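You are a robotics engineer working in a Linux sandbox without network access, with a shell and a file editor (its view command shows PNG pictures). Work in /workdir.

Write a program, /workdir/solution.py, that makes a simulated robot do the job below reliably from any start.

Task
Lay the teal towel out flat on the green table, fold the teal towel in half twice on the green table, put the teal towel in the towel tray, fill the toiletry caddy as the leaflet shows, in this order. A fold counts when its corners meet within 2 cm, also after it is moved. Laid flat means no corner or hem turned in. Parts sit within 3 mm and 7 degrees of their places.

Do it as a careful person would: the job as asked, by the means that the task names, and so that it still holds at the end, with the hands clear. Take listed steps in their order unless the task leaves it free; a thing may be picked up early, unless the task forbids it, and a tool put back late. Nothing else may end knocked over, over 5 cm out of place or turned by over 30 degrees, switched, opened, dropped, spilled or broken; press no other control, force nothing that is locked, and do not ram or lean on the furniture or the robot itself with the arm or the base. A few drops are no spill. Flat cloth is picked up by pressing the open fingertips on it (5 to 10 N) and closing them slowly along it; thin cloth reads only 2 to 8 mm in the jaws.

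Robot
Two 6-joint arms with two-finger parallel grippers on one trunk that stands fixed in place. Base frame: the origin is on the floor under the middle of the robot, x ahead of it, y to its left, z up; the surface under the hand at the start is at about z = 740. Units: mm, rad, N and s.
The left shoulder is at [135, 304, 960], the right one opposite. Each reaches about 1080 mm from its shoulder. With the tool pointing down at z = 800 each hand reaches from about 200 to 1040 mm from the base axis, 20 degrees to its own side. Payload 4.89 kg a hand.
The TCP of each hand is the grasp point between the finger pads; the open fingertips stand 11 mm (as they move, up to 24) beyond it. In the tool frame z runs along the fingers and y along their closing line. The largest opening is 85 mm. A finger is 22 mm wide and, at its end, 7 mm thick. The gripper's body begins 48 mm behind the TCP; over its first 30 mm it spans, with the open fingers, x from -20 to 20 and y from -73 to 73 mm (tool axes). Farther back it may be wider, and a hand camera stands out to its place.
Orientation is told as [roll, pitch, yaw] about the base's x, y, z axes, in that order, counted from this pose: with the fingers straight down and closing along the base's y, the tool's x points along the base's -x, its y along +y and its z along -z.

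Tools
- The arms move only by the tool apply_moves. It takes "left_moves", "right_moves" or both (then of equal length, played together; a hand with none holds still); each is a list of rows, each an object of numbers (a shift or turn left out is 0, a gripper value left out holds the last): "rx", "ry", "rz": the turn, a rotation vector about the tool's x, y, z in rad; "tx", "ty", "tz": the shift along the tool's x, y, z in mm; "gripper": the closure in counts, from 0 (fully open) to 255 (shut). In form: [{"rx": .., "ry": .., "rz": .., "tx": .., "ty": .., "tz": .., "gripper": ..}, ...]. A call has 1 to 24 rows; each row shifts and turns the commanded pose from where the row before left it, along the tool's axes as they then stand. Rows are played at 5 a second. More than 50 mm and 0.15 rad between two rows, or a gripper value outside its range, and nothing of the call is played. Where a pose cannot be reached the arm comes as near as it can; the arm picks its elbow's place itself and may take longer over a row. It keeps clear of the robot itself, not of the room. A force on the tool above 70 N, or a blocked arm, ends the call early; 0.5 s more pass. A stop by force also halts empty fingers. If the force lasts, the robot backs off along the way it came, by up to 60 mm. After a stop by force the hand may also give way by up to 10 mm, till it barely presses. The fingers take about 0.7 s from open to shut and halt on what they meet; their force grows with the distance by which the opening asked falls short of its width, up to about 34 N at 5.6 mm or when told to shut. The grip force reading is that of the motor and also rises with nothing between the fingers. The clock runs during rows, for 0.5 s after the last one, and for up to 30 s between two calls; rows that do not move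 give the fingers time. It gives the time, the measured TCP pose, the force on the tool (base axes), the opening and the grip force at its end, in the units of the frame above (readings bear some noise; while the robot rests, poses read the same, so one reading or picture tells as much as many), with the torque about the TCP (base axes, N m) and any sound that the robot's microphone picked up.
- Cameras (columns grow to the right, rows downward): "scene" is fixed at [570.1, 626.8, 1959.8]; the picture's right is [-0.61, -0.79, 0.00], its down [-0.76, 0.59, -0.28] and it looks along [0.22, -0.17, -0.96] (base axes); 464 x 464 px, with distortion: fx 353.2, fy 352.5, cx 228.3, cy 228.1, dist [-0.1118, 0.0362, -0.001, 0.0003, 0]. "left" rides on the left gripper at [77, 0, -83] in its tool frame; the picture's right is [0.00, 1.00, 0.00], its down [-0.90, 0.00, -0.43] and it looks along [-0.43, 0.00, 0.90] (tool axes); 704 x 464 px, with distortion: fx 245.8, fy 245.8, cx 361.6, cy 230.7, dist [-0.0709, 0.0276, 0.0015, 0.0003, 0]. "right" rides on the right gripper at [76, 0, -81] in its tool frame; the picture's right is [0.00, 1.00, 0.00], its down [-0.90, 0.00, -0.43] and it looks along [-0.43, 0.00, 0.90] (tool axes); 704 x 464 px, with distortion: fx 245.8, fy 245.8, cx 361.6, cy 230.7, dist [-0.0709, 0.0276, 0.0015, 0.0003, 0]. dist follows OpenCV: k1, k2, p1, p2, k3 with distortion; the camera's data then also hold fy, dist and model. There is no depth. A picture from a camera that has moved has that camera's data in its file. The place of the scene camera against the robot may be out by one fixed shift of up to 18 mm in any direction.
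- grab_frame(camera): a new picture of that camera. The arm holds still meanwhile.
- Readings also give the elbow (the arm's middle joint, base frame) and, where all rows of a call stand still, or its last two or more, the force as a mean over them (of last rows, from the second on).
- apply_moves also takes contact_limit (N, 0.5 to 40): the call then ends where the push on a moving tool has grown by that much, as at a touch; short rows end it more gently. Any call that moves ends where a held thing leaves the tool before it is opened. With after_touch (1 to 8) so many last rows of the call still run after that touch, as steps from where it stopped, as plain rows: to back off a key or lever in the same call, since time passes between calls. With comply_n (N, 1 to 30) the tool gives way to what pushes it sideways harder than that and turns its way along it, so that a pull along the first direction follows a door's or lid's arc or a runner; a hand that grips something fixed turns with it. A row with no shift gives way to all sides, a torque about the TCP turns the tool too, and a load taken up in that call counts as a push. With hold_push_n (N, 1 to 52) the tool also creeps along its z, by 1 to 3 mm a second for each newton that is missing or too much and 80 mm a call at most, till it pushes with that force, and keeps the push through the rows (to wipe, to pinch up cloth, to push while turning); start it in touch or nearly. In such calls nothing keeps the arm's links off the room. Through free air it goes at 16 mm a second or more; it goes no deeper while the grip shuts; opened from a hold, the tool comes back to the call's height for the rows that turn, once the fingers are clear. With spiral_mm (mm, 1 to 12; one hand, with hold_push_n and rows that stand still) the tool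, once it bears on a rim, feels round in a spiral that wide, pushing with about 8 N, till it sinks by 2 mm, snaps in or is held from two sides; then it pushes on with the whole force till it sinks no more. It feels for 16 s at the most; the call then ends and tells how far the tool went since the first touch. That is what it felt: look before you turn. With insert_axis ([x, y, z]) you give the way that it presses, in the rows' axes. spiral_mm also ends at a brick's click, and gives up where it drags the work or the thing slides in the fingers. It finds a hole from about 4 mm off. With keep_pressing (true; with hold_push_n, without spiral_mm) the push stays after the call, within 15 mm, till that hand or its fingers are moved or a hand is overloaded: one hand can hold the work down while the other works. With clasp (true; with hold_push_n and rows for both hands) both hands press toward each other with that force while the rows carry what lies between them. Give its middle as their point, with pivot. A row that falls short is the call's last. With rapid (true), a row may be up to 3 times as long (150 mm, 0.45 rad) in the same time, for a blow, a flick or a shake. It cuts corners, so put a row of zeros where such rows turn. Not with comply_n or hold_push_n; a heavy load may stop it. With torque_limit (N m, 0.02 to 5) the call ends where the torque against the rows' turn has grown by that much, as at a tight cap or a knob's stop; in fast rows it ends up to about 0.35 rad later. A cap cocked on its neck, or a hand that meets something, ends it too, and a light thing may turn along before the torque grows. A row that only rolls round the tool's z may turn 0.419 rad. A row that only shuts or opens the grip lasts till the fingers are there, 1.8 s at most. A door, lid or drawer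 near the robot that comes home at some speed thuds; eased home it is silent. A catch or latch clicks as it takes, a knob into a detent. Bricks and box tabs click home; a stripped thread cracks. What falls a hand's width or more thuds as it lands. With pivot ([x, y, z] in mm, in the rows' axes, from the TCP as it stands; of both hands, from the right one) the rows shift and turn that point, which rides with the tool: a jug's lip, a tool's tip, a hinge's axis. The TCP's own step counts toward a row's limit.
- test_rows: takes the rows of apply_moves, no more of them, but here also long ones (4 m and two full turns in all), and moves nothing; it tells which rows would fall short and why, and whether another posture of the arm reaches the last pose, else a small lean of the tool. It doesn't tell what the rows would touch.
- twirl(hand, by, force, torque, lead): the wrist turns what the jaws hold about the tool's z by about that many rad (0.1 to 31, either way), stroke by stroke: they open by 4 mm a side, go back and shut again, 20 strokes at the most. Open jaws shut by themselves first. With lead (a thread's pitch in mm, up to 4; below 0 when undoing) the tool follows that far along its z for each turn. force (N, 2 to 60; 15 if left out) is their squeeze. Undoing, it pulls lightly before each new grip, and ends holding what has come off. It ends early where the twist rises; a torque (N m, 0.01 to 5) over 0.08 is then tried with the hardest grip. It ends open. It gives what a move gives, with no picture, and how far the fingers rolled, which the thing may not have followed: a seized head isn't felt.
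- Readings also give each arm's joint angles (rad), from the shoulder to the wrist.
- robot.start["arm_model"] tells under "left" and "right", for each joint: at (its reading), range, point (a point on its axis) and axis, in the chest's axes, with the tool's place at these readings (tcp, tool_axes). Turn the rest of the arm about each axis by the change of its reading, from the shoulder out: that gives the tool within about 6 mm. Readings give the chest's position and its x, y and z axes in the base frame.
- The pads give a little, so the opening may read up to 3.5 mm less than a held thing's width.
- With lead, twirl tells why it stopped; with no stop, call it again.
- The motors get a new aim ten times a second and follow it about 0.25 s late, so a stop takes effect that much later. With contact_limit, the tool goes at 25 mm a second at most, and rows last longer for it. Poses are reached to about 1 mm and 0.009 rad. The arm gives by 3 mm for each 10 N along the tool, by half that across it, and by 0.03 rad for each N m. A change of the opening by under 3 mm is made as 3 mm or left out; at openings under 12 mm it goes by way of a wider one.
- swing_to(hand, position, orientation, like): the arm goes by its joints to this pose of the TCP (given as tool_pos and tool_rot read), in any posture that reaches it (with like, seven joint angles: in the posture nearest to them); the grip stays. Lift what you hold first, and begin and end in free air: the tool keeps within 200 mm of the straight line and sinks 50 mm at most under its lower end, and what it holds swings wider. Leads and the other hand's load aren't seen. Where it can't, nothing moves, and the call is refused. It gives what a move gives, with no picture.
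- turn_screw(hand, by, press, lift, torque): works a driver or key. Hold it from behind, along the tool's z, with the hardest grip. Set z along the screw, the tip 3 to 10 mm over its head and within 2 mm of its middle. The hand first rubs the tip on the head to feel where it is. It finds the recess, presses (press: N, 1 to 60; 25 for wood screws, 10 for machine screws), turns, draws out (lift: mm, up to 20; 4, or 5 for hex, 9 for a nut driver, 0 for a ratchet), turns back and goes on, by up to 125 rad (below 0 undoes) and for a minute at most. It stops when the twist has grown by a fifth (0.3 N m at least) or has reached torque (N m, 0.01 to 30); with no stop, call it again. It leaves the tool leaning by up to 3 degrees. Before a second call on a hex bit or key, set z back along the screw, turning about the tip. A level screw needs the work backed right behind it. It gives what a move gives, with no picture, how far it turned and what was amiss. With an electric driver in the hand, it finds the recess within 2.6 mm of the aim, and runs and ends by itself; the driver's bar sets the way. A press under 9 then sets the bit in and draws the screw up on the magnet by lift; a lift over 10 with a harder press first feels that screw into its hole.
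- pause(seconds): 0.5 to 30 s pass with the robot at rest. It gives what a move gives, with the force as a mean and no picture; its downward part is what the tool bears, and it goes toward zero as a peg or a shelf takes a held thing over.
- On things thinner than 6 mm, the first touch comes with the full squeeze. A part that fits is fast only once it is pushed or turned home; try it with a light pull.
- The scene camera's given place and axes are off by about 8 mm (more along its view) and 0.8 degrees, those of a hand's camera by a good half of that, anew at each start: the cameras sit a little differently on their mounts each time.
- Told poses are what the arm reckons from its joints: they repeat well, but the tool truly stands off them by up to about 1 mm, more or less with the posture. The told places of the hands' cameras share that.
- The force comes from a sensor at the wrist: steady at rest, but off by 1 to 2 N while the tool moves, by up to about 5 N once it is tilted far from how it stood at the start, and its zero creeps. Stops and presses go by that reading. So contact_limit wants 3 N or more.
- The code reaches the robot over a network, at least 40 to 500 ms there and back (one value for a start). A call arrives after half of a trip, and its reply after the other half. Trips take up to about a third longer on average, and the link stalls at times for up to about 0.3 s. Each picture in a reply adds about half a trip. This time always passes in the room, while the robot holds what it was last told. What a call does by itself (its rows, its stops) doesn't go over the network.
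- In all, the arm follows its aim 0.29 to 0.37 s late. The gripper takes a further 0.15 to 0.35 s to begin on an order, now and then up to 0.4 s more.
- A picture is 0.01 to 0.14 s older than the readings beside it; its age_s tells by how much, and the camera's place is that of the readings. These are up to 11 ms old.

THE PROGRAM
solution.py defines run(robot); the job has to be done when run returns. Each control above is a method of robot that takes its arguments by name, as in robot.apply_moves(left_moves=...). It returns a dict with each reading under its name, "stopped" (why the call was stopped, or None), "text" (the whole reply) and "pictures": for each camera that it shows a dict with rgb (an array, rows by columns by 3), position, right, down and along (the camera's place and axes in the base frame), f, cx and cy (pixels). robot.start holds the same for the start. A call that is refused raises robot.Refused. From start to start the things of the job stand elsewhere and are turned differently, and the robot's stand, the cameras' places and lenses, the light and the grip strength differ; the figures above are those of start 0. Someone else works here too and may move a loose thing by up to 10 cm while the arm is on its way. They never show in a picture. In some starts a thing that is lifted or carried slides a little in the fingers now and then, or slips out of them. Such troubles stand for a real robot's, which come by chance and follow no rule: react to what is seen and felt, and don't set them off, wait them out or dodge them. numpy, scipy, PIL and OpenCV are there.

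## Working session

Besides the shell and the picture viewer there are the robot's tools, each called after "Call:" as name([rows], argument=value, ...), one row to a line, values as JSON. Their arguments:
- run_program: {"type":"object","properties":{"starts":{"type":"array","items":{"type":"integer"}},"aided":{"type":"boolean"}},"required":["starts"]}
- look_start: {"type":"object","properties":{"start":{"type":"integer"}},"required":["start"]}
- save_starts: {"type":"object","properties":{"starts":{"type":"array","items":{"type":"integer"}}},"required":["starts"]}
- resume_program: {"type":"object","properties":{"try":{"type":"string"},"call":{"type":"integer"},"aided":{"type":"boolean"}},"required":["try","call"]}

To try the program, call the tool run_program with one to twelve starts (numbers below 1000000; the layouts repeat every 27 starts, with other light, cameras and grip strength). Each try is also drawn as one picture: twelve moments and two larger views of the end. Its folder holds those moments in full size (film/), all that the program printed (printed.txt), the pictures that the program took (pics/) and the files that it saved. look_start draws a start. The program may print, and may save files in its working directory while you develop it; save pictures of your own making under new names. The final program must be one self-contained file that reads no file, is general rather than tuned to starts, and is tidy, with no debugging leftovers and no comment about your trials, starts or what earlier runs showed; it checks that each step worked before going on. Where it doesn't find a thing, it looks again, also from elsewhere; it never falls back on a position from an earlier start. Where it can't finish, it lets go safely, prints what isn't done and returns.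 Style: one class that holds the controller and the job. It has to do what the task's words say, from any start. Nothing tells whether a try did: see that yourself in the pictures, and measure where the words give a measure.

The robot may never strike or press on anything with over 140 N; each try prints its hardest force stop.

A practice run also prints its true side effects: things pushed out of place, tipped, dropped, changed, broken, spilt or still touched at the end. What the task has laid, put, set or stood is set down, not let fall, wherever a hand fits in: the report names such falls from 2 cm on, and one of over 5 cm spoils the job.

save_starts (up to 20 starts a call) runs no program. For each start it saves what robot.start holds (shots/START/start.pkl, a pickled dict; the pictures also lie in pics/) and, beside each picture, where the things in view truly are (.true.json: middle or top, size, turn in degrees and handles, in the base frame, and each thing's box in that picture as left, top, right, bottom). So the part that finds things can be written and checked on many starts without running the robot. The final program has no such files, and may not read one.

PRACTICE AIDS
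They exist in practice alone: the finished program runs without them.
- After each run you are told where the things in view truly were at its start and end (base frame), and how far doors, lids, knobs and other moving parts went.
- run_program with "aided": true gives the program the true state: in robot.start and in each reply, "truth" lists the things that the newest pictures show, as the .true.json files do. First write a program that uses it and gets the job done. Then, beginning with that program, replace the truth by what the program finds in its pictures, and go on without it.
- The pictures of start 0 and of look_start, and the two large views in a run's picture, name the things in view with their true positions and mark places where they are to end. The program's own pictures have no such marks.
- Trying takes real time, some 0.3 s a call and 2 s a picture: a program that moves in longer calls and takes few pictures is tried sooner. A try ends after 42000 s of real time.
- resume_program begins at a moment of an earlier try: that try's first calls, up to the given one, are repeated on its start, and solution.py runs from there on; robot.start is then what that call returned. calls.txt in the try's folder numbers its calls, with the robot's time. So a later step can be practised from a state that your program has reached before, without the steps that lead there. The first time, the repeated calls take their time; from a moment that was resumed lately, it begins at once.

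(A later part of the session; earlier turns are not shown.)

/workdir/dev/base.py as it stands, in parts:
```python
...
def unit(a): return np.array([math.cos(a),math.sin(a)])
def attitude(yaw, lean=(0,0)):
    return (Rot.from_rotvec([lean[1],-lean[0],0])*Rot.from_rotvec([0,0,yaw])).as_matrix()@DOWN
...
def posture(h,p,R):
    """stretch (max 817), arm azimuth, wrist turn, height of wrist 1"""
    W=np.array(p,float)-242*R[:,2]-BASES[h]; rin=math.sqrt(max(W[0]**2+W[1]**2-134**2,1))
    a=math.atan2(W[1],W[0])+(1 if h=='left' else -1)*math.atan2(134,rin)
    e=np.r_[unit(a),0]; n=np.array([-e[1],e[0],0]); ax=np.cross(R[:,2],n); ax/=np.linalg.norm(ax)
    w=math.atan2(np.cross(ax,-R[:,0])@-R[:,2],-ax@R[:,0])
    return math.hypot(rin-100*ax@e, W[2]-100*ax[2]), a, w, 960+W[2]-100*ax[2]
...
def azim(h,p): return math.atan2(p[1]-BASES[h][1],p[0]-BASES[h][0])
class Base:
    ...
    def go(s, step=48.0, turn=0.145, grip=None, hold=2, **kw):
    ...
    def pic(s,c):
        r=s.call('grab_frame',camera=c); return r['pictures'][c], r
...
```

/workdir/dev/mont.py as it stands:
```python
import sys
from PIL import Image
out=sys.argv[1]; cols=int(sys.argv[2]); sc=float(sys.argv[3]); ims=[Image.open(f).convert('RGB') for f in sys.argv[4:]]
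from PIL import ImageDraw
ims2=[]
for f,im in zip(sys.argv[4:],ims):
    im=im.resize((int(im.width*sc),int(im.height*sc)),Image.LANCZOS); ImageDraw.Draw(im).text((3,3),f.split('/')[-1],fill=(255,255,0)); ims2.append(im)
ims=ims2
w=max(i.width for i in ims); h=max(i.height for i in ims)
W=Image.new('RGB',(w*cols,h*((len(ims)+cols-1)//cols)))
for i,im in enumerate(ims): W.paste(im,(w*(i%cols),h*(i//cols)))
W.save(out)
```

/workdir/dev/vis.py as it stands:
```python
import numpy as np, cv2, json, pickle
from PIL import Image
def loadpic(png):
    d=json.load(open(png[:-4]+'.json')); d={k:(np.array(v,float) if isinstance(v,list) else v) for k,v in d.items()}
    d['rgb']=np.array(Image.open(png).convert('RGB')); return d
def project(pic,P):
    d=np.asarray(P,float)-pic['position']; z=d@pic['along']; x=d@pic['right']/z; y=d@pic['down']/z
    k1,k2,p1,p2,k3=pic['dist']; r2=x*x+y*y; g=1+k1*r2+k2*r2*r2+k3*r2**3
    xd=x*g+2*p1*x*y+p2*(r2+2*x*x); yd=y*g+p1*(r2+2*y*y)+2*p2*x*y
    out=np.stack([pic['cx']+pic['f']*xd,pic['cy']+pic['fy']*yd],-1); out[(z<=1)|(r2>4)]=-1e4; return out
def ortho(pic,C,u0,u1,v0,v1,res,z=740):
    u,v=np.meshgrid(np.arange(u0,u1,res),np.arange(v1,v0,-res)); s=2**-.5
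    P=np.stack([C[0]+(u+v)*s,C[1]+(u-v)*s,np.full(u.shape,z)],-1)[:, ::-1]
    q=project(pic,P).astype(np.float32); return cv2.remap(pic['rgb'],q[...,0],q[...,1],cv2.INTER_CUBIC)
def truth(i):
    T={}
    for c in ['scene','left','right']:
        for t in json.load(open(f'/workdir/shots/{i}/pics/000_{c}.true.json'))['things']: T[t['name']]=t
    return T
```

View /workdir/pics/a.png

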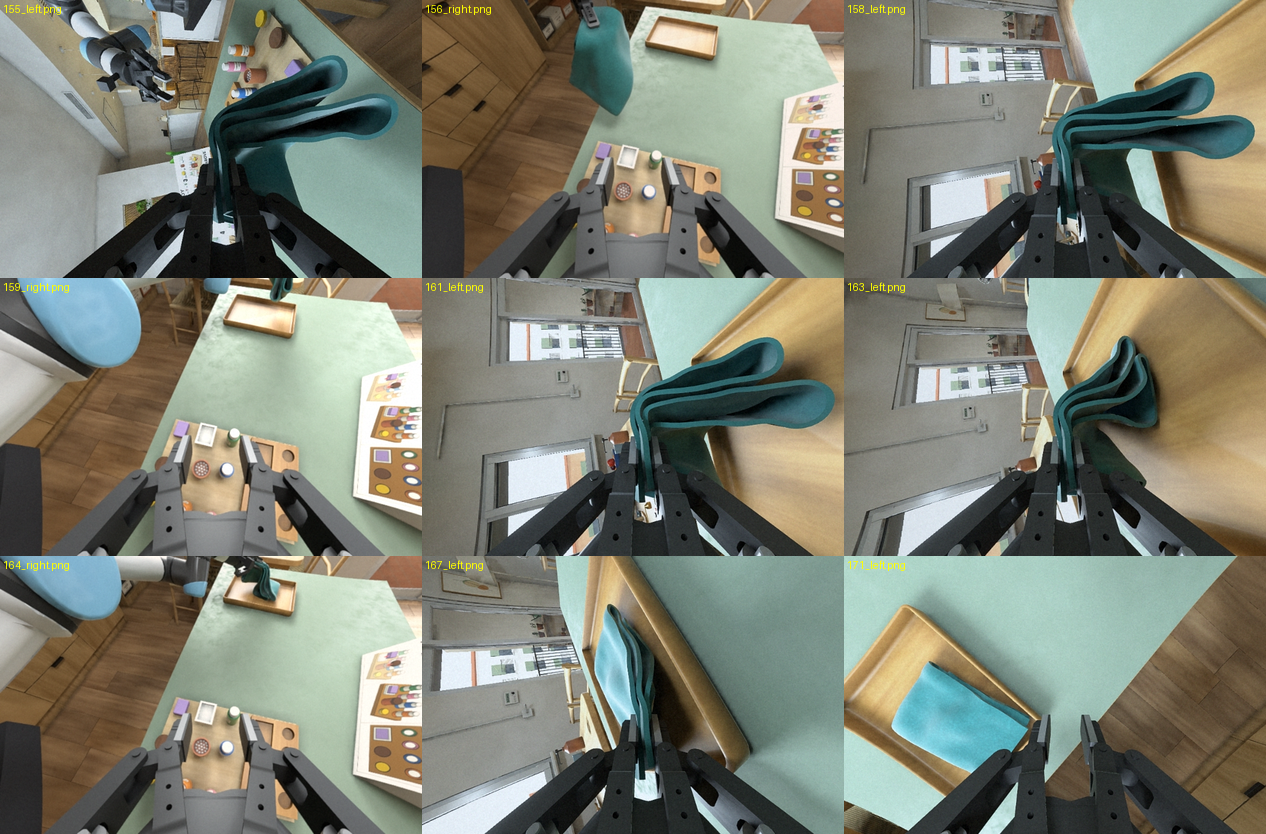

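```bash
cd /workdir; cat > dev/reachtab.py <<'E'
import sys; sys.path.insert(0,'dev')
from vis import *
import math
for i in range(14):
    T=truth(i); C=np.array(T['green table']['top'][:2]); U=np.array([1,1])/2**.5; V=np.array([1,-1])/2**.5
    f=lambda p:np.array([(np.array(p[:2])-C)@U,(np.array(p[:2])-C)@V])
    c=T['toiletry caddy']; a=math.radians(c['yaw']); ex=np.array([math.cos(a),math.sin(a)]); ey=np.array([-ex[1],ex[0]])
    holes=[np.array(c['centre'][:2])+x*ex+y*ey for x in(-70,70) for y in(-28,28)]
    items=[np.array(t['centre'][:2]) for n,t in T.items() if any(k in n for k in('bottle','soap','pot','tin'))]
    d=lambda P,y:int(max(np.hypot(p[0]-60,p[1]-y) for p in P))
    print(i,'caddy',f(c['centre']).round(),c['yaw']+135,c['foot_top_z'],'| L holes',d(holes,420),'items',d(items,420),'| R holes',d(holes,-420),'items',d(items,-420),len(items),'board',f(T['toiletries board']['centre']).round(),T['toiletries board']['yaw']+135)
E
python3 dev/reachtab.py
cat > dev/e19.py <<'E'
def run(robot):
    b=Base(robot)
    bd=b.truth['toiletries board']['centre']; c=np.array(bd[:2])
    def view(h,aim,yaw,lean=(0,0),H=260):
        R=attitude(yaw,lean); look=R@np.array([-0.2,0,0.98]); cam=np.r_[aim,749]-look*H
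        p=cam-R@np.array([77,0,-83]); st=posture(h,p,R)
        if st[0]>812: print('far',st)
        b.go(**{h:(p,R)},hold=2); b.pic(h)
    b.go(right=(np.array([330,-350,1080.]),None),hold=0)
    a=azim('left',c)
    view('left',c,a+math.pi/2,H=300)
    view('left',c,a+2.7)
    view('left',c,a,lean=0.5*unit(a))
    view('left',c,a-math.pi/2)
    view('left',c,a-math.pi/2,lean=0.5*unit(a-math.pi/2))
    view('left',c,a+math.pi/2,lean=0.5*unit(a+math.pi/2))
    k=np.array(b.truth['toiletry caddy']['centre'][:2])
    view('left',k,a+math.pi/2,H=190)
    view('left',k,a+2.7,H=190,lean=0.2*unit(a))
    view('left',c+75*-b.V,a+2.7,H=210)
    view('left',c+75*-b.V,a,H=210)
    b.pic('scene')
E
cat dev/base.py dev/e19.py > solution.py
```

```text
0 caddy [-330.  -97.] 0.0 [749.0, 769.0] | L holes 707 items 589 | R holes 895 items 932 9 board [-330. -204.] 0.0
1 caddy [-372. -105.] 1.0 [749.0, 769.0] | L holes 797 items 685 | R holes 775 items 808 9 board [-330. -205.] 0.0
2 caddy [-424.  -87.] 198.0 [749.0, 769.0] | L holes 870 items 794 | R holes 744 items 820 9 board [-330. -204.] 0.0
3 caddy [-353. -101.] -2.0 [749.0, 769.0] | L holes 857 items 727 | R holes 809 items 793 9 board [-348. -209.] -2.0
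4 caddy [-330.  -97.] 0.0 [749.0, 769.0] | L holes 707 items 589 | R holes 895 items 932 9 board [-330. -204.] 0.0
5 caddy [-330.  -97.] 0.0 [749.0, 769.0] | L holes 864 items 726 | R holes 832 items 804 9 board [-330. -204.] 0.0
6 caddy [-330.  -97.] 0.0 [749.0, 769.0] | L holes 864 items 722 | R holes 832 items 809 9 board [-330. -204.] 0.0
7 caddy [-334. -100.] 2.0 [749.0, 769.0] | L holes 701 items 581 | R holes 892 items 922 9 board [-338. -208.] 2.0
8 caddy [-330.  -97.] 0.0 [749.0, 769.0] | L holes 707 items 589 | R holes 895 items 932 9 board [-330. -204.] 0.0
9 caddy [-378.  -78.] 270.0 [749.0, 769.0] | L holes 816 items 656 | R holes 781 items 864 9 board [-330. -204.] 0.0
10 caddy [-327.  -95.] 1.0 [749.0, 769.0] | L holes 865 items 733 | R holes 835 items 812 9 board [-329. -204.] 1.0
11 caddy [-351. -100.] -5.0 [749.0, 769.0] | L holes 700 items 584 | R holes 876 items 933 9 board [-341. -208.] -5.0
12 caddy [-280.  -98.] 182.0 [749.0, 769.0] | L holes 826 items 700 | R holes 866 items 808 9 board [-330. -204.] 0.0
13 caddy [-330.  -97.] 0.0 [749.0, 769.0] | L holes 707 items 589 | R holes 895 items 932 9 board [-330. -204.] 0.0
```

Call:
run_program(starts=[0,1,2,3,4,5,6,7,8,9,12,13], aided=true)

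```text
start 0: the program ran to its end; ended at 40 s after 24 calls; force stops 0; side effects: none; picture: runs/021_start0/film.png
truly, at the start (base frame, mm): teal towel middle [816.0, 455.0, 764.0], its own corners [[929.0, 456.0, 743.0], [792.0, 402.0, 742.0], [774.0, 332.0, 749.0], [836.0, 606.0, 746.0]], 26% lying open; green table top [958.0, 315.0, 740.0], turned -135.0 degrees; towel tray inside top [1087.0, 709.0, 746.0], turned -140.0 degrees; toiletry caddy middle [656.0, 150.0, 759.0], turned -135.0 degrees; shampoo bottle middle [634.0, 284.0, 787.0], turned -135.0 degrees; conditioner bottle middle [497.0, 162.0, 787.0], turned -158.0 degrees; shower gel bottle middle [578.0, 228.0, 787.0], turned -135.0 degrees; body lotion bottle middle [460.0, 209.0, 787.0], turned -175.0 degrees; soap dish middle [585.0, 333.0, 759.0], turned -135.0 degrees; lavender soap middle [535.0, 383.0, 758.0], turned -135.0 degrees; cotton bud pot middle [533.0, 260.0, 774.0], turned -112.0 degrees; pot lid middle [456.0, 320.0, 757.0], turned -138.0 degrees; lip balm tin middle [400.0, 268.0, 760.0], turned -82.0 degrees; toiletries board middle [580.0, 226.0, 744.0], turned -135.0 degrees
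truly, at the end (base frame, mm): teal towel middle [816.0, 455.0, 764.0], its own corners [[929.0, 456.0, 743.0], [792.0, 402.0, 742.0], [774.0, 332.0, 749.0], [836.0, 606.0, 746.0]], 26% lying open; green table top [958.0, 315.0, 740.0], turned -135.0 degrees; towel tray inside top [1087.0, 709.0, 746.0], turned -140.0 degrees; toiletry caddy middle [656.0, 150.0, 759.0], turned -135.0 degrees; shampoo bottle middle [634.0, 284.0, 787.0], turned -135.0 degrees; conditioner bottle middle [497.0, 162.0, 787.0], turned -158.0 degrees; shower gel bottle middle [578.0, 228.0, 787.0], turned -135.0 degrees; body lotion bottle middle [460.0, 209.0, 787.0], turned -175.0 degrees; soap dish middle [585.0, 333.0, 759.0], turned -135.0 degrees; lavender soap middle [535.0, 383.0, 758.0], turned -135.0 degrees; cotton bud pot middle [533.0, 260.0, 774.0], turned -112.0 degrees; pot lid middle [456.0, 320.0, 757.0], turned -138.0 degrees; lip balm tin middle [400.0, 268.0, 760.0], turned -82.0 degrees; toiletries board middle [580.0, 226.0, 744.0], turned -135.0 degrees

start 1: the program ran to its end; ended at 48 s after 24 calls; force stops 0; side effects: none; picture: runs/021_start1/film.png
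truly, at the start (base frame, mm): teal towel middle [851.0, 278.0, 765.0], its own corners [[964.0, 280.0, 743.0], [827.0, 225.0, 742.0], [810.0, 155.0, 750.0], [864.0, 405.0, 777.0]], 26% lying open; green table top [993.0, 138.0, 740.0], turned -135.0 degrees; towel tray inside top [1042.0, 469.0, 746.0], turned -111.0 degrees; toiletry caddy middle [656.0, -51.0, 759.0], turned -134.0 degrees; shampoo bottle middle [670.0, 107.0, 787.0], turned -135.0 degrees; conditioner bottle middle [558.0, -5.0, 787.0], turned -135.0 degrees; shower gel bottle middle [600.0, 67.0, 787.0], turned 122.0 degrees; body lotion bottle middle [506.0, 14.0, 787.0], turned 58.0 degrees; soap dish middle [620.0, 156.0, 759.0], turned -135.0 degrees; lavender soap middle [571.0, 206.0, 758.0], turned -135.0 degrees; cotton bud pot middle [554.0, 105.0, 774.0], turned 158.0 degrees; pot lid middle [515.0, 150.0, 757.0], turned -135.0 degrees; lip balm tin middle [453.0, 126.0, 760.0], turned 142.0 degrees; toiletries board middle [615.0, 50.0, 744.0], turned -135.0 degrees
truly, at the end (base frame, mm): teal towel middle [851.0, 278.0, 765.0], its own corners [[964.0, 280.0, 743.0], [827.0, 225.0, 742.0], [810.0, 155.0, 750.0], [864.0, 405.0, 777.0]], 26% lying open; green table top [993.0, 138.0, 740.0], turned -135.0 degrees; towel tray inside top [1042.0, 469.0, 746.0], turned -111.0 degrees; toiletry caddy middle [656.0, -51.0, 759.0], turned -134.0 degrees; shampoo bottle middle [670.0, 107.0, 787.0], turned -135.0 degrees; conditioner bottle middle [558.0, -5.0, 787.0], turned -135.0 degrees; shower gel bottle middle [600.0, 67.0, 787.0], turned 122.0 degrees; body lotion bottle middle [506.0, 14.0, 787.0], turned 58.0 degrees; soap dish middle [620.0, 156.0, 759.0], turned -135.0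 degrees; lavender soap middle [571.0, 206.0, 758.0], turned -135.0 degrees; cotton bud pot middle [554.0, 105.0, 774.0], turned 158.0 degrees; pot lid middle [515.0, 150.0, 757.0], turned -135.0 degrees; lip balm tin middle [453.0, 126.0, 760.0], turned 142.0 degrees; toiletries board middle [615.0, 50.0, 744.0], turned -135.0 degrees

start 2: the program ran to its end; ended at 37 s after 24 calls; force stops 0; side effects: none; picture: runs/021_start2/film.png
truly, at the start (base frame, mm): teal towel middle [887.0, 243.0, 764.0], its own corners [[1000.0, 244.0, 743.0], [863.0, 190.0, 742.0], [845.0, 120.0, 749.0], [907.0, 394.0, 746.0]], 26% lying open; green table top [1029.0, 103.0, 740.0], turned -135.0 degrees; towel tray inside top [1074.0, 487.0, 746.0], turned -141.0 degrees; toiletry caddy middle [668.0, -135.0, 759.0], turned 63.0 degrees; shampoo bottle middle [705.0, 72.0, 787.0], turned -135.0 degrees; conditioner bottle middle [749.0, 25.0, 787.0], turned -22.0 degrees; shower gel bottle middle [649.0, 16.0, 787.0], turned -135.0 degrees; body lotion bottle middle [561.0, 10.0, 787.0], turned 180.0 degrees; soap dish middle [655.0, 121.0, 759.0], turned -135.0 degrees; lavender soap middle [606.0, 171.0, 758.0], turned -135.0 degrees; cotton bud pot middle [600.0, 65.0, 774.0], turned -135.0 degrees; pot lid middle [537.0, 123.0, 757.0], turned -161.0 degrees; lip balm tin middle [470.0, 59.0, 760.0], turned 90.0 degrees; toiletries board middle [651.0, 14.0, 744.0], turned -135.0 degrees
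truly, at the end (base frame, mm): teal towel middle [887.0, 243.0, 764.0], its own corners [[1000.0, 244.0, 743.0], [863.0, 190.0, 742.0], [845.0, 120.0, 749.0], [907.0, 394.0, 746.0]], 26% lying open; green table top [1029.0, 103.0, 740.0], turned -135.0 degrees; towel tray inside top [1074.0, 487.0, 746.0], turned -141.0 degrees; toiletry caddy middle [668.0, -135.0, 759.0], turned 63.0 degrees; shampoo bottle middle [705.0, 72.0, 787.0], turned -135.0 degrees; conditioner bottle middle [749.0, 25.0, 787.0], turned -22.0 degrees; shower gel bottle middle [649.0, 16.0, 787.0], turned -135.0 degrees; body lotion bottle middle [561.0, 10.0, 787.0], turned 180.0 degrees; soap dish middle [655.0, 121.0, 759.0], turned -135.0 degrees; lavender soap middle [606.0, 171.0, 758.0], turned -135.0 degrees; cotton bud pot middle [600.0, 65.0, 774.0], turned -135.0 degrees; pot lid middle [537.0, 123.0, 757.0], turned -161.0 degrees; lip balm tin middle [470.0, 59.0, 760.0], turned 90.0 degrees; toiletries board middle [651.0, 14.0, 744.0], turned -135.0 degrees

start 3: the program ran to its end; ended at 43 s after 24 calls; force stops 0; side effects: none; picture: runs/021_start3/film.png
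truly, at the start (base frame, mm): teal towel middle [887.0, 242.0, 764.0], its own corners [[1000.0, 244.0, 743.0], [863.0, 189.0, 742.0], [845.0, 120.0, 749.0], [907.0, 394.0, 746.0]], 26% lying open; green table top [1029.0, 103.0, 740.0], turned -135.0 degrees; towel tray inside top [1122.0, 451.0, 746.0], turned -159.0 degrees; toiletry caddy middle [708.0, -75.0, 759.0], turned -137.0 degrees; shampoo bottle middle [692.0, 60.0, 787.0], turned -137.0 degrees; conditioner bottle middle [576.0, -24.0, 787.0], turned -43.0 degrees; shower gel bottle middle [655.0, 14.0, 787.0], turned -96.0 degrees; body lotion bottle middle [528.0, 5.0, 787.0], turned -137.0 degrees; soap dish middle [645.0, 111.0, 759.0], turned -137.0 degrees; lavender soap middle [597.0, 163.0, 758.0], turned -137.0 degrees; cotton bud pot middle [587.0, 58.0, 774.0], turned -137.0 degrees; pot lid middle [539.0, 110.0, 757.0], turned -137.0 degrees; lip balm tin middle [504.0, 57.0, 760.0], turned -47.0 degrees; toiletries board middle [635.0, 5.0, 744.0], turned -137.0 degrees
truly, at the end (base frame, mm): teal towel middle [887.0, 242.0, 764.0], its own corners [[1000.0, 244.0, 743.0], [863.0, 189.0, 742.0], [845.0, 120.0, 749.0], [907.0, 394.0, 746.0]], 26% lying open; green table top [1029.0, 103.0, 740.0], turned -135.0 degrees; towel tray inside top [1122.0, 451.0, 746.0], turned -159.0 degrees; toiletry caddy middle [708.0, -75.0, 759.0], turned -137.0 degrees; shampoo bottle middle [692.0, 60.0, 787.0], turned -137.0 degrees; conditioner bottle middle [576.0, -24.0, 787.0], turned -43.0 degrees; shower gel bottle middle [655.0, 14.0, 787.0], turned -96.0 degrees; body lotion bottle middle [528.0, 5.0, 787.0], turned -137.0 degrees; soap dish middle [645.0, 111.0, 759.0], turned -137.0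 degrees; lavender soap middle [597.0, 163.0, 758.0], turned -137.0 degrees; cotton bud pot middle [587.0, 58.0, 774.0], turned -137.0 degrees; pot lid middle [539.0, 110.0, 757.0], turned -137.0 degrees; lip balm tin middle [504.0, 57.0, 760.0], turned -47.0 degrees; toiletries board middle [635.0, 5.0, 744.0], turned -137.0 degrees

start 4: the program ran to its end; ended at 37 s after 24 calls; force stops 0; side effects: none; picture: runs/021_start4/film.png
truly, at the start (base frame, mm): teal towel middle [816.0, 455.0, 764.0], its own corners [[929.0, 456.0, 743.0], [792.0, 402.0, 742.0], [774.0, 332.0, 749.0], [836.0, 606.0, 746.0]], 26% lying open; green table top [958.0, 315.0, 740.0], turned -135.0 degrees; towel tray inside top [1087.0, 659.0, 746.0], turned -109.0 degrees; toiletry caddy middle [656.0, 150.0, 759.0], turned -135.0 degrees; shampoo bottle middle [634.0, 284.0, 787.0], turned -135.0 degrees; conditioner bottle middle [517.0, 190.0, 787.0], turned 6.0 degrees; shower gel bottle middle [572.0, 245.0, 787.0], turned 152.0 degrees; body lotion bottle middle [473.0, 221.0, 787.0], turned -135.0 degrees; soap dish middle [585.0, 333.0, 759.0], turned -135.0 degrees; lavender soap middle [535.0, 383.0, 758.0], turned -135.0 degrees; cotton bud pot middle [529.0, 277.0, 774.0], turned -135.0 degrees; pot lid middle [473.0, 320.0, 757.0], turned -89.0 degrees; lip balm tin middle [397.0, 259.0, 760.0], turned 82.0 degrees; toiletries board middle [580.0, 226.0, 744.0], turned -135.0 degrees
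truly, at the end (base frame, mm): teal towel middle [816.0, 455.0, 764.0], its own corners [[929.0, 456.0, 743.0], [792.0, 402.0, 742.0], [774.0, 332.0, 749.0], [836.0, 606.0, 746.0]], 26% lying open; green table top [958.0, 315.0, 740.0], turned -135.0 degrees; towel tray inside top [1087.0, 659.0, 746.0], turned -109.0 degrees; toiletry caddy middle [656.0, 150.0, 759.0], turned -135.0 degrees; shampoo bottle middle [634.0, 284.0, 787.0], turned -135.0 degrees; conditioner bottle middle [517.0, 190.0, 787.0], turned 6.0 degrees; shower gel bottle middle [572.0, 245.0, 787.0], turned 152.0 degrees; body lotion bottle middle [473.0, 221.0, 787.0], turned -135.0 degrees; soap dish middle [585.0, 333.0, 759.0], turned -135.0 degrees; lavender soap middle [535.0, 383.0, 758.0], turned -135.0 degrees; cotton bud pot middle [529.0, 277.0, 774.0], turned -135.0 degrees; pot lid middle [473.0, 320.0, 757.0], turned -89.0 degrees; lip balm tin middle [397.0, 259.0, 760.0], turned 82.0 degrees; toiletries board middle [580.0, 226.0, 744.0], turned -135.0 degrees

start 5: the program ran to its end; ended at 37 s after 24 calls; force stops 0; side effects: none; picture: runs/021_start5/film.png
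truly, at the start (base frame, mm): teal towel middle [887.0, 242.0, 764.0], its own corners [[1000.0, 244.0, 743.0], [863.0, 189.0, 742.0], [845.0, 120.0, 749.0], [907.0, 394.0, 746.0]], 26% lying open; green table top [1029.0, 103.0, 740.0], turned -135.0 degrees; towel tray inside top [1095.0, 444.0, 746.0], turned -165.0 degrees; toiletry caddy middle [727.0, -62.0, 759.0], turned -135.0 degrees; shampoo bottle middle [658.0, 7.0, 787.0], turned -121.0 degrees; conditioner bottle middle [612.0, -31.0, 787.0], turned -45.0 degrees; shower gel bottle middle [531.0, -77.0, 755.0], turned 135.0 degrees; body lotion bottle middle [544.0, 9.0, 787.0], turned -135.0 degrees; soap dish middle [655.0, 121.0, 759.0], turned -135.0 degrees; lavender soap middle [591.0, 157.0, 758.0], turned -45.0 degrees; cotton bud pot middle [594.0, 41.0, 774.0], turned -24.0 degrees; pot lid middle [533.0, 129.0, 757.0], turned -48.0 degrees; lip balm tin middle [484.0, 61.0, 760.0], turned -81.0 degrees; toiletries board middle [651.0, 14.0, 744.0], turned -135.0 degrees
truly, at the end (base frame, mm): teal towel middle [887.0, 242.0, 764.0], its own corners [[1000.0, 244.0, 743.0], [863.0, 189.0, 742.0], [845.0, 120.0, 749.0], [907.0, 394.0, 746.0]], 26% lying open; green table top [1029.0, 103.0, 740.0], turned -135.0 degrees; towel tray inside top [1095.0, 444.0, 746.0], turned -165.0 degrees; toiletry caddy middle [727.0, -62.0, 759.0], turned -135.0 degrees; shampoo bottle middle [658.0, 7.0, 787.0], turned -121.0 degrees; conditioner bottle middle [612.0, -31.0, 787.0], turned -45.0 degrees; shower gel bottle middle [531.0, -77.0, 755.0], turned 135.0 degrees; body lotion bottle middle [544.0, 9.0, 787.0], turned -135.0 degrees; soap dish middle [655.0, 121.0, 759.0], turned -135.0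 degrees; lavender soap middle [591.0, 157.0, 758.0], turned -45.0 degrees; cotton bud pot middle [594.0, 41.0, 774.0], turned -24.0 degrees; pot lid middle [533.0, 129.0, 757.0], turned -48.0 degrees; lip balm tin middle [484.0, 61.0, 760.0], turned -81.0 degrees; toiletries board middle [651.0, 14.0, 744.0], turned -135.0 degrees

start 6: the program ran to its end; ended at 40 s after 24 calls; force stops 0; side effects: none; picture: runs/021_start6/film.png
truly, at the start (base frame, mm): teal towel middle [887.0, 243.0, 764.0], its own corners [[1000.0, 244.0, 743.0], [863.0, 190.0, 742.0], [845.0, 120.0, 749.0], [907.0, 394.0, 746.0]], 26% lying open; green table top [1029.0, 103.0, 740.0], turned -135.0 degrees; towel tray inside top [1107.0, 447.0, 746.0], turned -144.0 degrees; toiletry caddy middle [727.0, -62.0, 759.0], turned -135.0 degrees; shampoo bottle middle [694.0, 84.0, 787.0], turned -37.0 degrees; conditioner bottle middle [625.0, -30.0, 787.0], turned 155.0 degrees; shower gel bottle middle [649.0, 16.0, 787.0], turned -135.0 degrees; body lotion bottle middle [537.0, 1.0, 787.0], turned -6.0 degrees; soap dish middle [655.0, 121.0, 759.0], turned -135.0 degrees; lavender soap middle [606.0, 171.0, 758.0], turned -135.0 degrees; cotton bud pot middle [600.0, 65.0, 774.0], turned -135.0 degrees; pot lid middle [550.0, 115.0, 757.0], turned -135.0 degrees; lip balm tin middle [482.0, 37.0, 760.0], turned -28.0 degrees; toiletries board middle [651.0, 14.0, 744.0], turned -135.0 degrees
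truly, at the end (base frame, mm): teal towel middle [887.0, 243.0, 764.0], its own corners [[1000.0, 244.0, 743.0], [863.0, 190.0, 742.0], [845.0, 120.0, 749.0], [907.0, 394.0, 746.0]], 26% lying open; green table top [1029.0, 103.0, 740.0], turned -135.0 degrees; towel tray inside top [1107.0, 447.0, 746.0], turned -144.0 degrees; toiletry caddy middle [727.0, -62.0, 759.0], turned -135.0 degrees; shampoo bottle middle [694.0, 84.0, 787.0], turned -37.0 degrees; conditioner bottle middle [625.0, -30.0, 787.0], turned 155.0 degrees; shower gel bottle middle [649.0, 16.0, 787.0], turned -135.0 degrees; body lotion bottle middle [537.0, 1.0, 787.0], turned -6.0 degrees; soap dish middle [655.0, 121.0, 759.0], turned -135.0 degrees; lavender soap middle [606.0, 171.0, 758.0], turned -135.0 degrees; cotton bud pot middle [600.0, 65.0, 774.0], turned -135.0 degrees; pot lid middle [550.0, 115.0, 757.0], turned -135.0 degrees; lip balm tin middle [482.0, 37.0, 760.0], turned -28.0 degrees; toiletries board middle [651.0, 14.0, 744.0], turned -135.0 degrees

start 7: the program ran to its end; ended at 38 s after 24 calls; force stops 0; side effects: none; picture: runs/021_start7/film.png
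truly, at the start (base frame, mm): teal towel middle [816.0, 455.0, 764.0], its own corners [[929.0, 456.0, 743.0], [792.0, 402.0, 742.0], [774.0, 332.0, 749.0], [836.0, 606.0, 746.0]], 26% lying open; green table top [958.0, 315.0, 740.0], turned -135.0 degrees; towel tray inside top [1061.0, 731.0, 746.0], turned -135.0 degrees; toiletry caddy middle [651.0, 149.0, 759.0], turned -133.0 degrees; shampoo bottle middle [625.0, 282.0, 787.0], turned -133.0 degrees; conditioner bottle middle [494.0, 172.0, 787.0], turned -76.0 degrees; shower gel bottle middle [563.0, 243.0, 787.0], turned -153.0 degrees; body lotion bottle middle [466.0, 215.0, 787.0], turned -133.0 degrees; soap dish middle [574.0, 330.0, 759.0], turned -133.0 degrees; lavender soap middle [523.0, 378.0, 758.0], turned -133.0 degrees; cotton bud pot middle [520.0, 272.0, 774.0], turned -133.0 degrees; pot lid middle [455.0, 313.0, 757.0], turned -53.0 degrees; lip balm tin middle [415.0, 263.0, 760.0], turned -133.0 degrees; toiletries board middle [572.0, 223.0, 744.0], turned -133.0 degrees
truly, at the end (base frame, mm): teal towel middle [816.0, 455.0, 764.0], its own corners [[929.0, 456.0, 743.0], [792.0, 402.0, 742.0], [774.0, 332.0, 749.0], [836.0, 606.0, 746.0]], 26% lying open; green table top [958.0, 315.0, 740.0], turned -135.0 degrees; towel tray inside top [1061.0, 731.0, 746.0], turned -135.0 degrees; toiletry caddy middle [651.0, 149.0, 759.0], turned -133.0 degrees; shampoo bottle middle [625.0, 282.0, 787.0], turned -133.0 degrees; conditioner bottle middle [494.0, 172.0, 787.0], turned -76.0 degrees; shower gel bottle middle [563.0, 243.0, 787.0], turned -153.0 degrees; body lotion bottle middle [466.0, 215.0, 787.0], turned -133.0 degrees; soap dish middle [574.0, 330.0, 759.0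], turned -133.0 degrees; lavender soap middle [523.0, 378.0, 758.0], turned -133.0 degrees; cotton bud pot middle [520.0, 272.0, 774.0], turned -133.0 degrees; pot lid middle [455.0, 313.0, 757.0], turned -53.0 degrees; lip balm tin middle [415.0, 263.0, 760.0], turned -133.0 degrees; toiletries board middle [572.0, 223.0, 744.0], turned -133.0 degrees

start 8: the program ran to its end; ended at 41 s after 24 calls; force stops 0; side effects: none; picture: runs/021_start8/film.png
truly, at the start (base frame, mm): teal towel middle [816.0, 455.0, 764.0], its own corners [[929.0, 456.0, 743.0], [792.0, 402.0, 742.0], [774.0, 332.0, 749.0], [836.0, 606.0, 746.0]], 26% lying open; green table top [958.0, 315.0, 740.0], turned -135.0 degrees; towel tray inside top [1064.0, 715.0, 746.0], turned -140.0 degrees; toiletry caddy middle [656.0, 150.0, 759.0], turned -135.0 degrees; shampoo bottle middle [634.0, 284.0, 787.0], turned -135.0 degrees; conditioner bottle middle [512.0, 190.0, 787.0], turned 63.0 degrees; shower gel bottle middle [578.0, 228.0, 787.0], turned -135.0 degrees; body lotion bottle middle [473.0, 221.0, 787.0], turned -135.0 degrees; soap dish middle [585.0, 333.0, 759.0], turned -135.0 degrees; lavender soap middle [535.0, 383.0, 758.0], turned -135.0 degrees; cotton bud pot middle [529.0, 277.0, 774.0], turned -135.0 degrees; pot lid middle [479.0, 327.0, 757.0], turned -135.0 degrees; lip balm tin middle [404.0, 283.0, 760.0], turned 127.0 degrees; toiletries board middle [580.0, 226.0, 744.0], turned -135.0 degrees
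truly, at the end (base frame, mm): teal towel middle [816.0, 455.0, 764.0], its own corners [[929.0, 456.0, 743.0], [792.0, 402.0, 742.0], [774.0, 332.0, 749.0], [836.0, 606.0, 746.0]], 26% lying open; green table top [958.0, 315.0, 740.0], turned -135.0 degrees; towel tray inside top [1064.0, 715.0, 746.0], turned -140.0 degrees; toiletry caddy middle [656.0, 150.0, 759.0], turned -135.0 degrees; shampoo bottle middle [634.0, 284.0, 787.0], turned -135.0 degrees; conditioner bottle middle [512.0, 190.0, 787.0], turned 63.0 degrees; shower gel bottle middle [578.0, 228.0, 787.0], turned -135.0 degrees; body lotion bottle middle [473.0, 221.0, 787.0], turned -135.0 degrees; soap dish middle [585.0, 333.0, 759.0], turned -135.0 degrees; lavender soap middle [535.0, 383.0, 758.0], turned -135.0 degrees; cotton bud pot middle [529.0, 277.0, 774.0], turned -135.0 degrees; pot lid middle [479.0, 327.0, 757.0], turned -135.0 degrees; lip balm tin middle [404.0, 283.0, 760.0], turned 127.0 degrees; toiletries board middle [580.0, 226.0, 744.0], turned -135.0 degrees

start 9: the program ran to its end; ended at 43 s after 24 calls; force stops 0; side effects: none; picture: runs/021_start9/film.png
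truly, at the start (base frame, mm): teal towel middle [851.0, 349.0, 764.0], its own corners [[964.0, 350.0, 743.0], [827.0, 296.0, 742.0], [810.0, 226.0, 749.0], [872.0, 500.0, 746.0]], 26% lying open; green table top [993.0, 209.0, 740.0], turned -135.0 degrees; towel tray inside top [1063.0, 575.0, 746.0], turned -137.0 degrees; toiletry caddy middle [670.0, -3.0, 759.0], turned 135.0 degrees; shampoo bottle middle [670.0, 178.0, 787.0], turned -135.0 degrees; conditioner bottle middle [430.0, 167.0, 787.0], turned -70.0 degrees; shower gel bottle middle [614.0, 122.0, 787.0], turned -135.0 degrees; body lotion bottle middle [518.0, 103.0, 787.0], turned -35.0 degrees; soap dish middle [620.0, 227.0, 759.0], turned -135.0 degrees; lavender soap middle [571.0, 277.0, 758.0], turned -135.0 degrees; cotton bud pot middle [564.0, 171.0, 774.0], turned -135.0 degrees; pot lid middle [506.0, 235.0, 757.0], turned 156.0 degrees; lip balm tin middle [465.0, 124.0, 760.0], turned 33.0 degrees; toiletries board middle [615.0, 120.0, 744.0], turned -135.0 degrees
truly, at the end (base frame, mm): teal towel middle [851.0, 349.0, 764.0], its own corners [[964.0, 350.0, 743.0], [827.0, 296.0, 742.0], [810.0, 226.0, 749.0], [872.0, 500.0, 746.0]], 26% lying open; green table top [993.0, 209.0, 740.0], turned -135.0 degrees; towel tray inside top [1063.0, 575.0, 746.0], turned -137.0 degrees; toiletry caddy middle [670.0, -3.0, 759.0], turned 135.0 degrees; shampoo bottle middle [670.0, 178.0, 787.0], turned -135.0 degrees; conditioner bottle middle [430.0, 167.0, 787.0], turned -70.0 degrees; shower gel bottle middle [614.0, 122.0, 787.0], turned -135.0 degrees; body lotion bottle middle [518.0, 103.0, 787.0], turned -35.0 degrees; soap dish middle [620.0, 227.0, 759.0], turned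 -135.0 degrees; lavender soap middle [571.0, 277.0, 758.0], turned -135.0 degrees; cotton bud pot middle [564.0, 171.0, 774.0], turned -135.0 degrees; pot lid middle [506.0, 235.0, 757.0], turned 156.0 degrees; lip balm tin middle [465.0, 124.0, 760.0], turned 33.0 degrees; toiletries board middle [615.0, 120.0, 744.0], turned -135.0 degrees

start 12: the program ran to its end; ended at 44 s after 24 calls; force stops 0; side effects: none; picture: runs/021_start12/film.png
truly, at the start (base frame, mm): teal towel middle [851.0, 278.0, 764.0], its own corners [[964.0, 280.0, 743.0], [827.0, 225.0, 742.0], [810.0, 155.0, 749.0], [872.0, 429.0, 746.0]], 26% lying open; green table top [993.0, 138.0, 740.0], turned -135.0 degrees; towel tray inside top [1104.0, 468.0, 746.0], turned -163.0 degrees; toiletry caddy middle [726.0, 9.0, 759.0], turned 47.0 degrees; shampoo bottle middle [670.0, 107.0, 787.0], turned -135.0 degrees; conditioner bottle middle [578.0, -52.0, 787.0], turned -100.0 degrees; shower gel bottle middle [614.0, 51.0, 787.0], turned -135.0 degrees; body lotion bottle middle [507.0, 21.0, 787.0], turned 30.0 degrees; soap dish middle [620.0, 156.0, 759.0], turned -135.0 degrees; lavender soap middle [571.0, 206.0, 758.0], turned -135.0 degrees; cotton bud pot middle [564.0, 100.0, 774.0], turned -135.0 degrees; pot lid middle [515.0, 150.0, 757.0], turned -135.0 degrees; lip balm tin middle [463.0, 105.0, 760.0], turned 67.0 degrees; toiletries board middle [615.0, 49.0, 744.0], turned -135.0 degrees
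truly, at the end (base frame, mm): teal towel middle [851.0, 278.0, 764.0], its own corners [[964.0, 280.0, 743.0], [827.0, 225.0, 742.0], [810.0, 155.0, 749.0], [872.0, 429.0, 746.0]], 26% lying open; green table top [993.0, 138.0, 740.0], turned -135.0 degrees; towel tray inside top [1104.0, 468.0, 746.0], turned -163.0 degrees; toiletry caddy middle [726.0, 9.0, 759.0], turned 47.0 degrees; shampoo bottle middle [670.0, 107.0, 787.0], turned -135.0 degrees; conditioner bottle middle [578.0, -52.0, 787.0], turned -100.0 degrees; shower gel bottle middle [614.0, 51.0, 787.0], turned -135.0 degrees; body lotion bottle middle [507.0, 21.0, 787.0], turned 30.0 degrees; soap dish middle [620.0, 156.0, 759.0], turned -135.0 degrees; lavender soap middle [571.0, 206.0, 758.0], turned -135.0 degrees; cotton bud pot middle [564.0, 100.0, 774.0], turned -135.0 degrees; pot lid middle [515.0, 150.0, 757.0], turned -135.0 degrees; lip balm tin middle [463.0, 105.0, 760.0], turned 67.0 degrees; toiletries board middle [615.0, 49.0, 744.0], turned -135.0 degrees

start 13: the program ran to its end; ended at 47 s after 24 calls; force stops 0; side effects: none; picture: runs/021_start13/film.png
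truly, at the start (base frame, mm): teal towel middle [816.0, 455.0, 764.0], its own corners [[929.0, 456.0, 743.0], [792.0, 402.0, 742.0], [774.0, 332.0, 749.0], [836.0, 606.0, 746.0]], 26% lying open; green table top [958.0, 315.0, 740.0], turned -135.0 degrees; towel tray inside top [1056.0, 699.0, 746.0], turned -130.0 degrees; toiletry caddy middle [656.0, 150.0, 759.0], turned -135.0 degrees; shampoo bottle middle [634.0, 284.0, 787.0], turned -135.0 degrees; conditioner bottle middle [426.0, 168.0, 755.0], turned -54.0 degrees; shower gel bottle middle [578.0, 228.0, 787.0], turned -135.0 degrees; body lotion bottle middle [543.0, 182.0, 787.0], turned 100.0 degrees; soap dish middle [585.0, 333.0, 759.0], turned -135.0 degrees; lavender soap middle [535.0, 383.0, 758.0], turned -135.0 degrees; cotton bud pot middle [529.0, 277.0, 774.0], turned -135.0 degrees; pot lid middle [474.0, 338.0, 757.0], turned -75.0 degrees; lip balm tin middle [431.0, 257.0, 760.0], turned 171.0 degrees; toiletries board middle [580.0, 226.0, 744.0], turned -135.0 degrees
truly, at the end (base frame, mm): teal towel middle [816.0, 455.0, 764.0], its own corners [[929.0, 456.0, 743.0], [792.0, 402.0, 742.0], [774.0, 332.0, 749.0], [836.0, 606.0, 746.0]], 26% lying open; green table top [958.0, 315.0, 740.0], turned -135.0 degrees; towel tray inside top [1056.0, 699.0, 746.0], turned -130.0 degrees; toiletry caddy middle [656.0, 150.0, 759.0], turned -135.0 degrees; shampoo bottle middle [634.0, 284.0, 787.0], turned -135.0 degrees; conditioner bottle middle [426.0, 168.0, 755.0], turned -54.0 degrees; shower gel bottle middle [578.0, 228.0, 787.0], turned -135.0 degrees; body lotion bottle middle [543.0, 182.0, 787.0], turned 100.0 degrees; soap dish middle [585.0, 333.0, 759.0], turned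 -135.0 degrees; lavender soap middle [535.0, 383.0, 758.0], turned -135.0 degrees; cotton bud pot middle [529.0, 277.0, 774.0], turned -135.0 degrees; pot lid middle [474.0, 338.0, 757.0], turned -75.0 degrees; lip balm tin middle [431.0, 257.0, 760.0], turned 171.0 degrees; toiletries board middle [580.0, 226.0, 744.0], turned -135.0 degrees
```

```bash
cd /workdir; ls runs/021_start0/pics | grep png | tr '\n' ' '; python3 dev/mont.py pics/a.png 3 0.75 $(ls runs/021_start0/pics/*_left.png | tail -10 | head -9)
```

```text
000_left.png 000_right.png 000_scene.png 001_scene.png 005_left.png 007_left.png 010_left.png 012_left.png 015_left.png 019_left.png 021_left.png 024_left.png 026_left.png 029_left.png 030_scene.png 
```

View /workdir/pics/a.png

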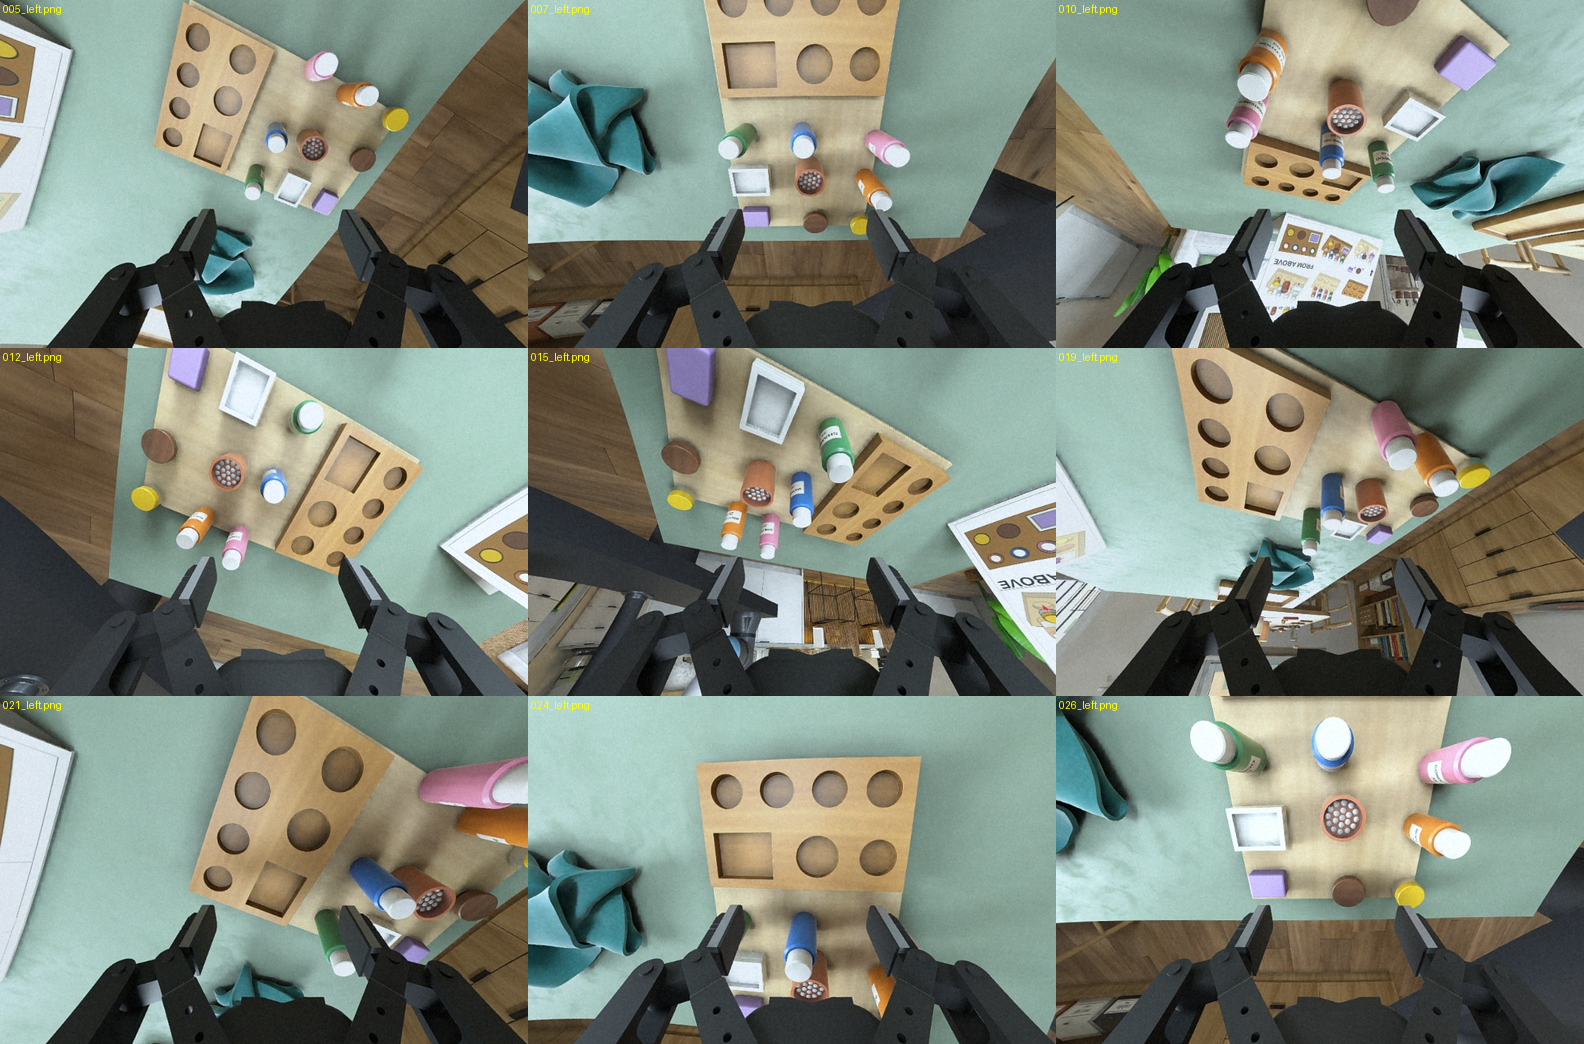

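```bash
cd /workdir; f(){ ls runs/021_start$1/pics/*_left.png | tail -10 | sed -n "$2p"; }; python3 dev/mont.py pics/a.png 3 0.75 $(f 2 1) $(f 2 8) $(f 9 1) $(f 5 1) $(f 5 9) $(f 13 9) $(f 12 1) $(f 3 9) $(f 7 9)
python3 - <<'E'
from PIL import Image
a=Image.open('/workdir/runs/021_start0/pics/026_left.png').crop((170,10,620,290)).resize((1350,840),Image.LANCZOS); a.save('/workdir/pics/b.png')
E
```

```text
(no output)
```

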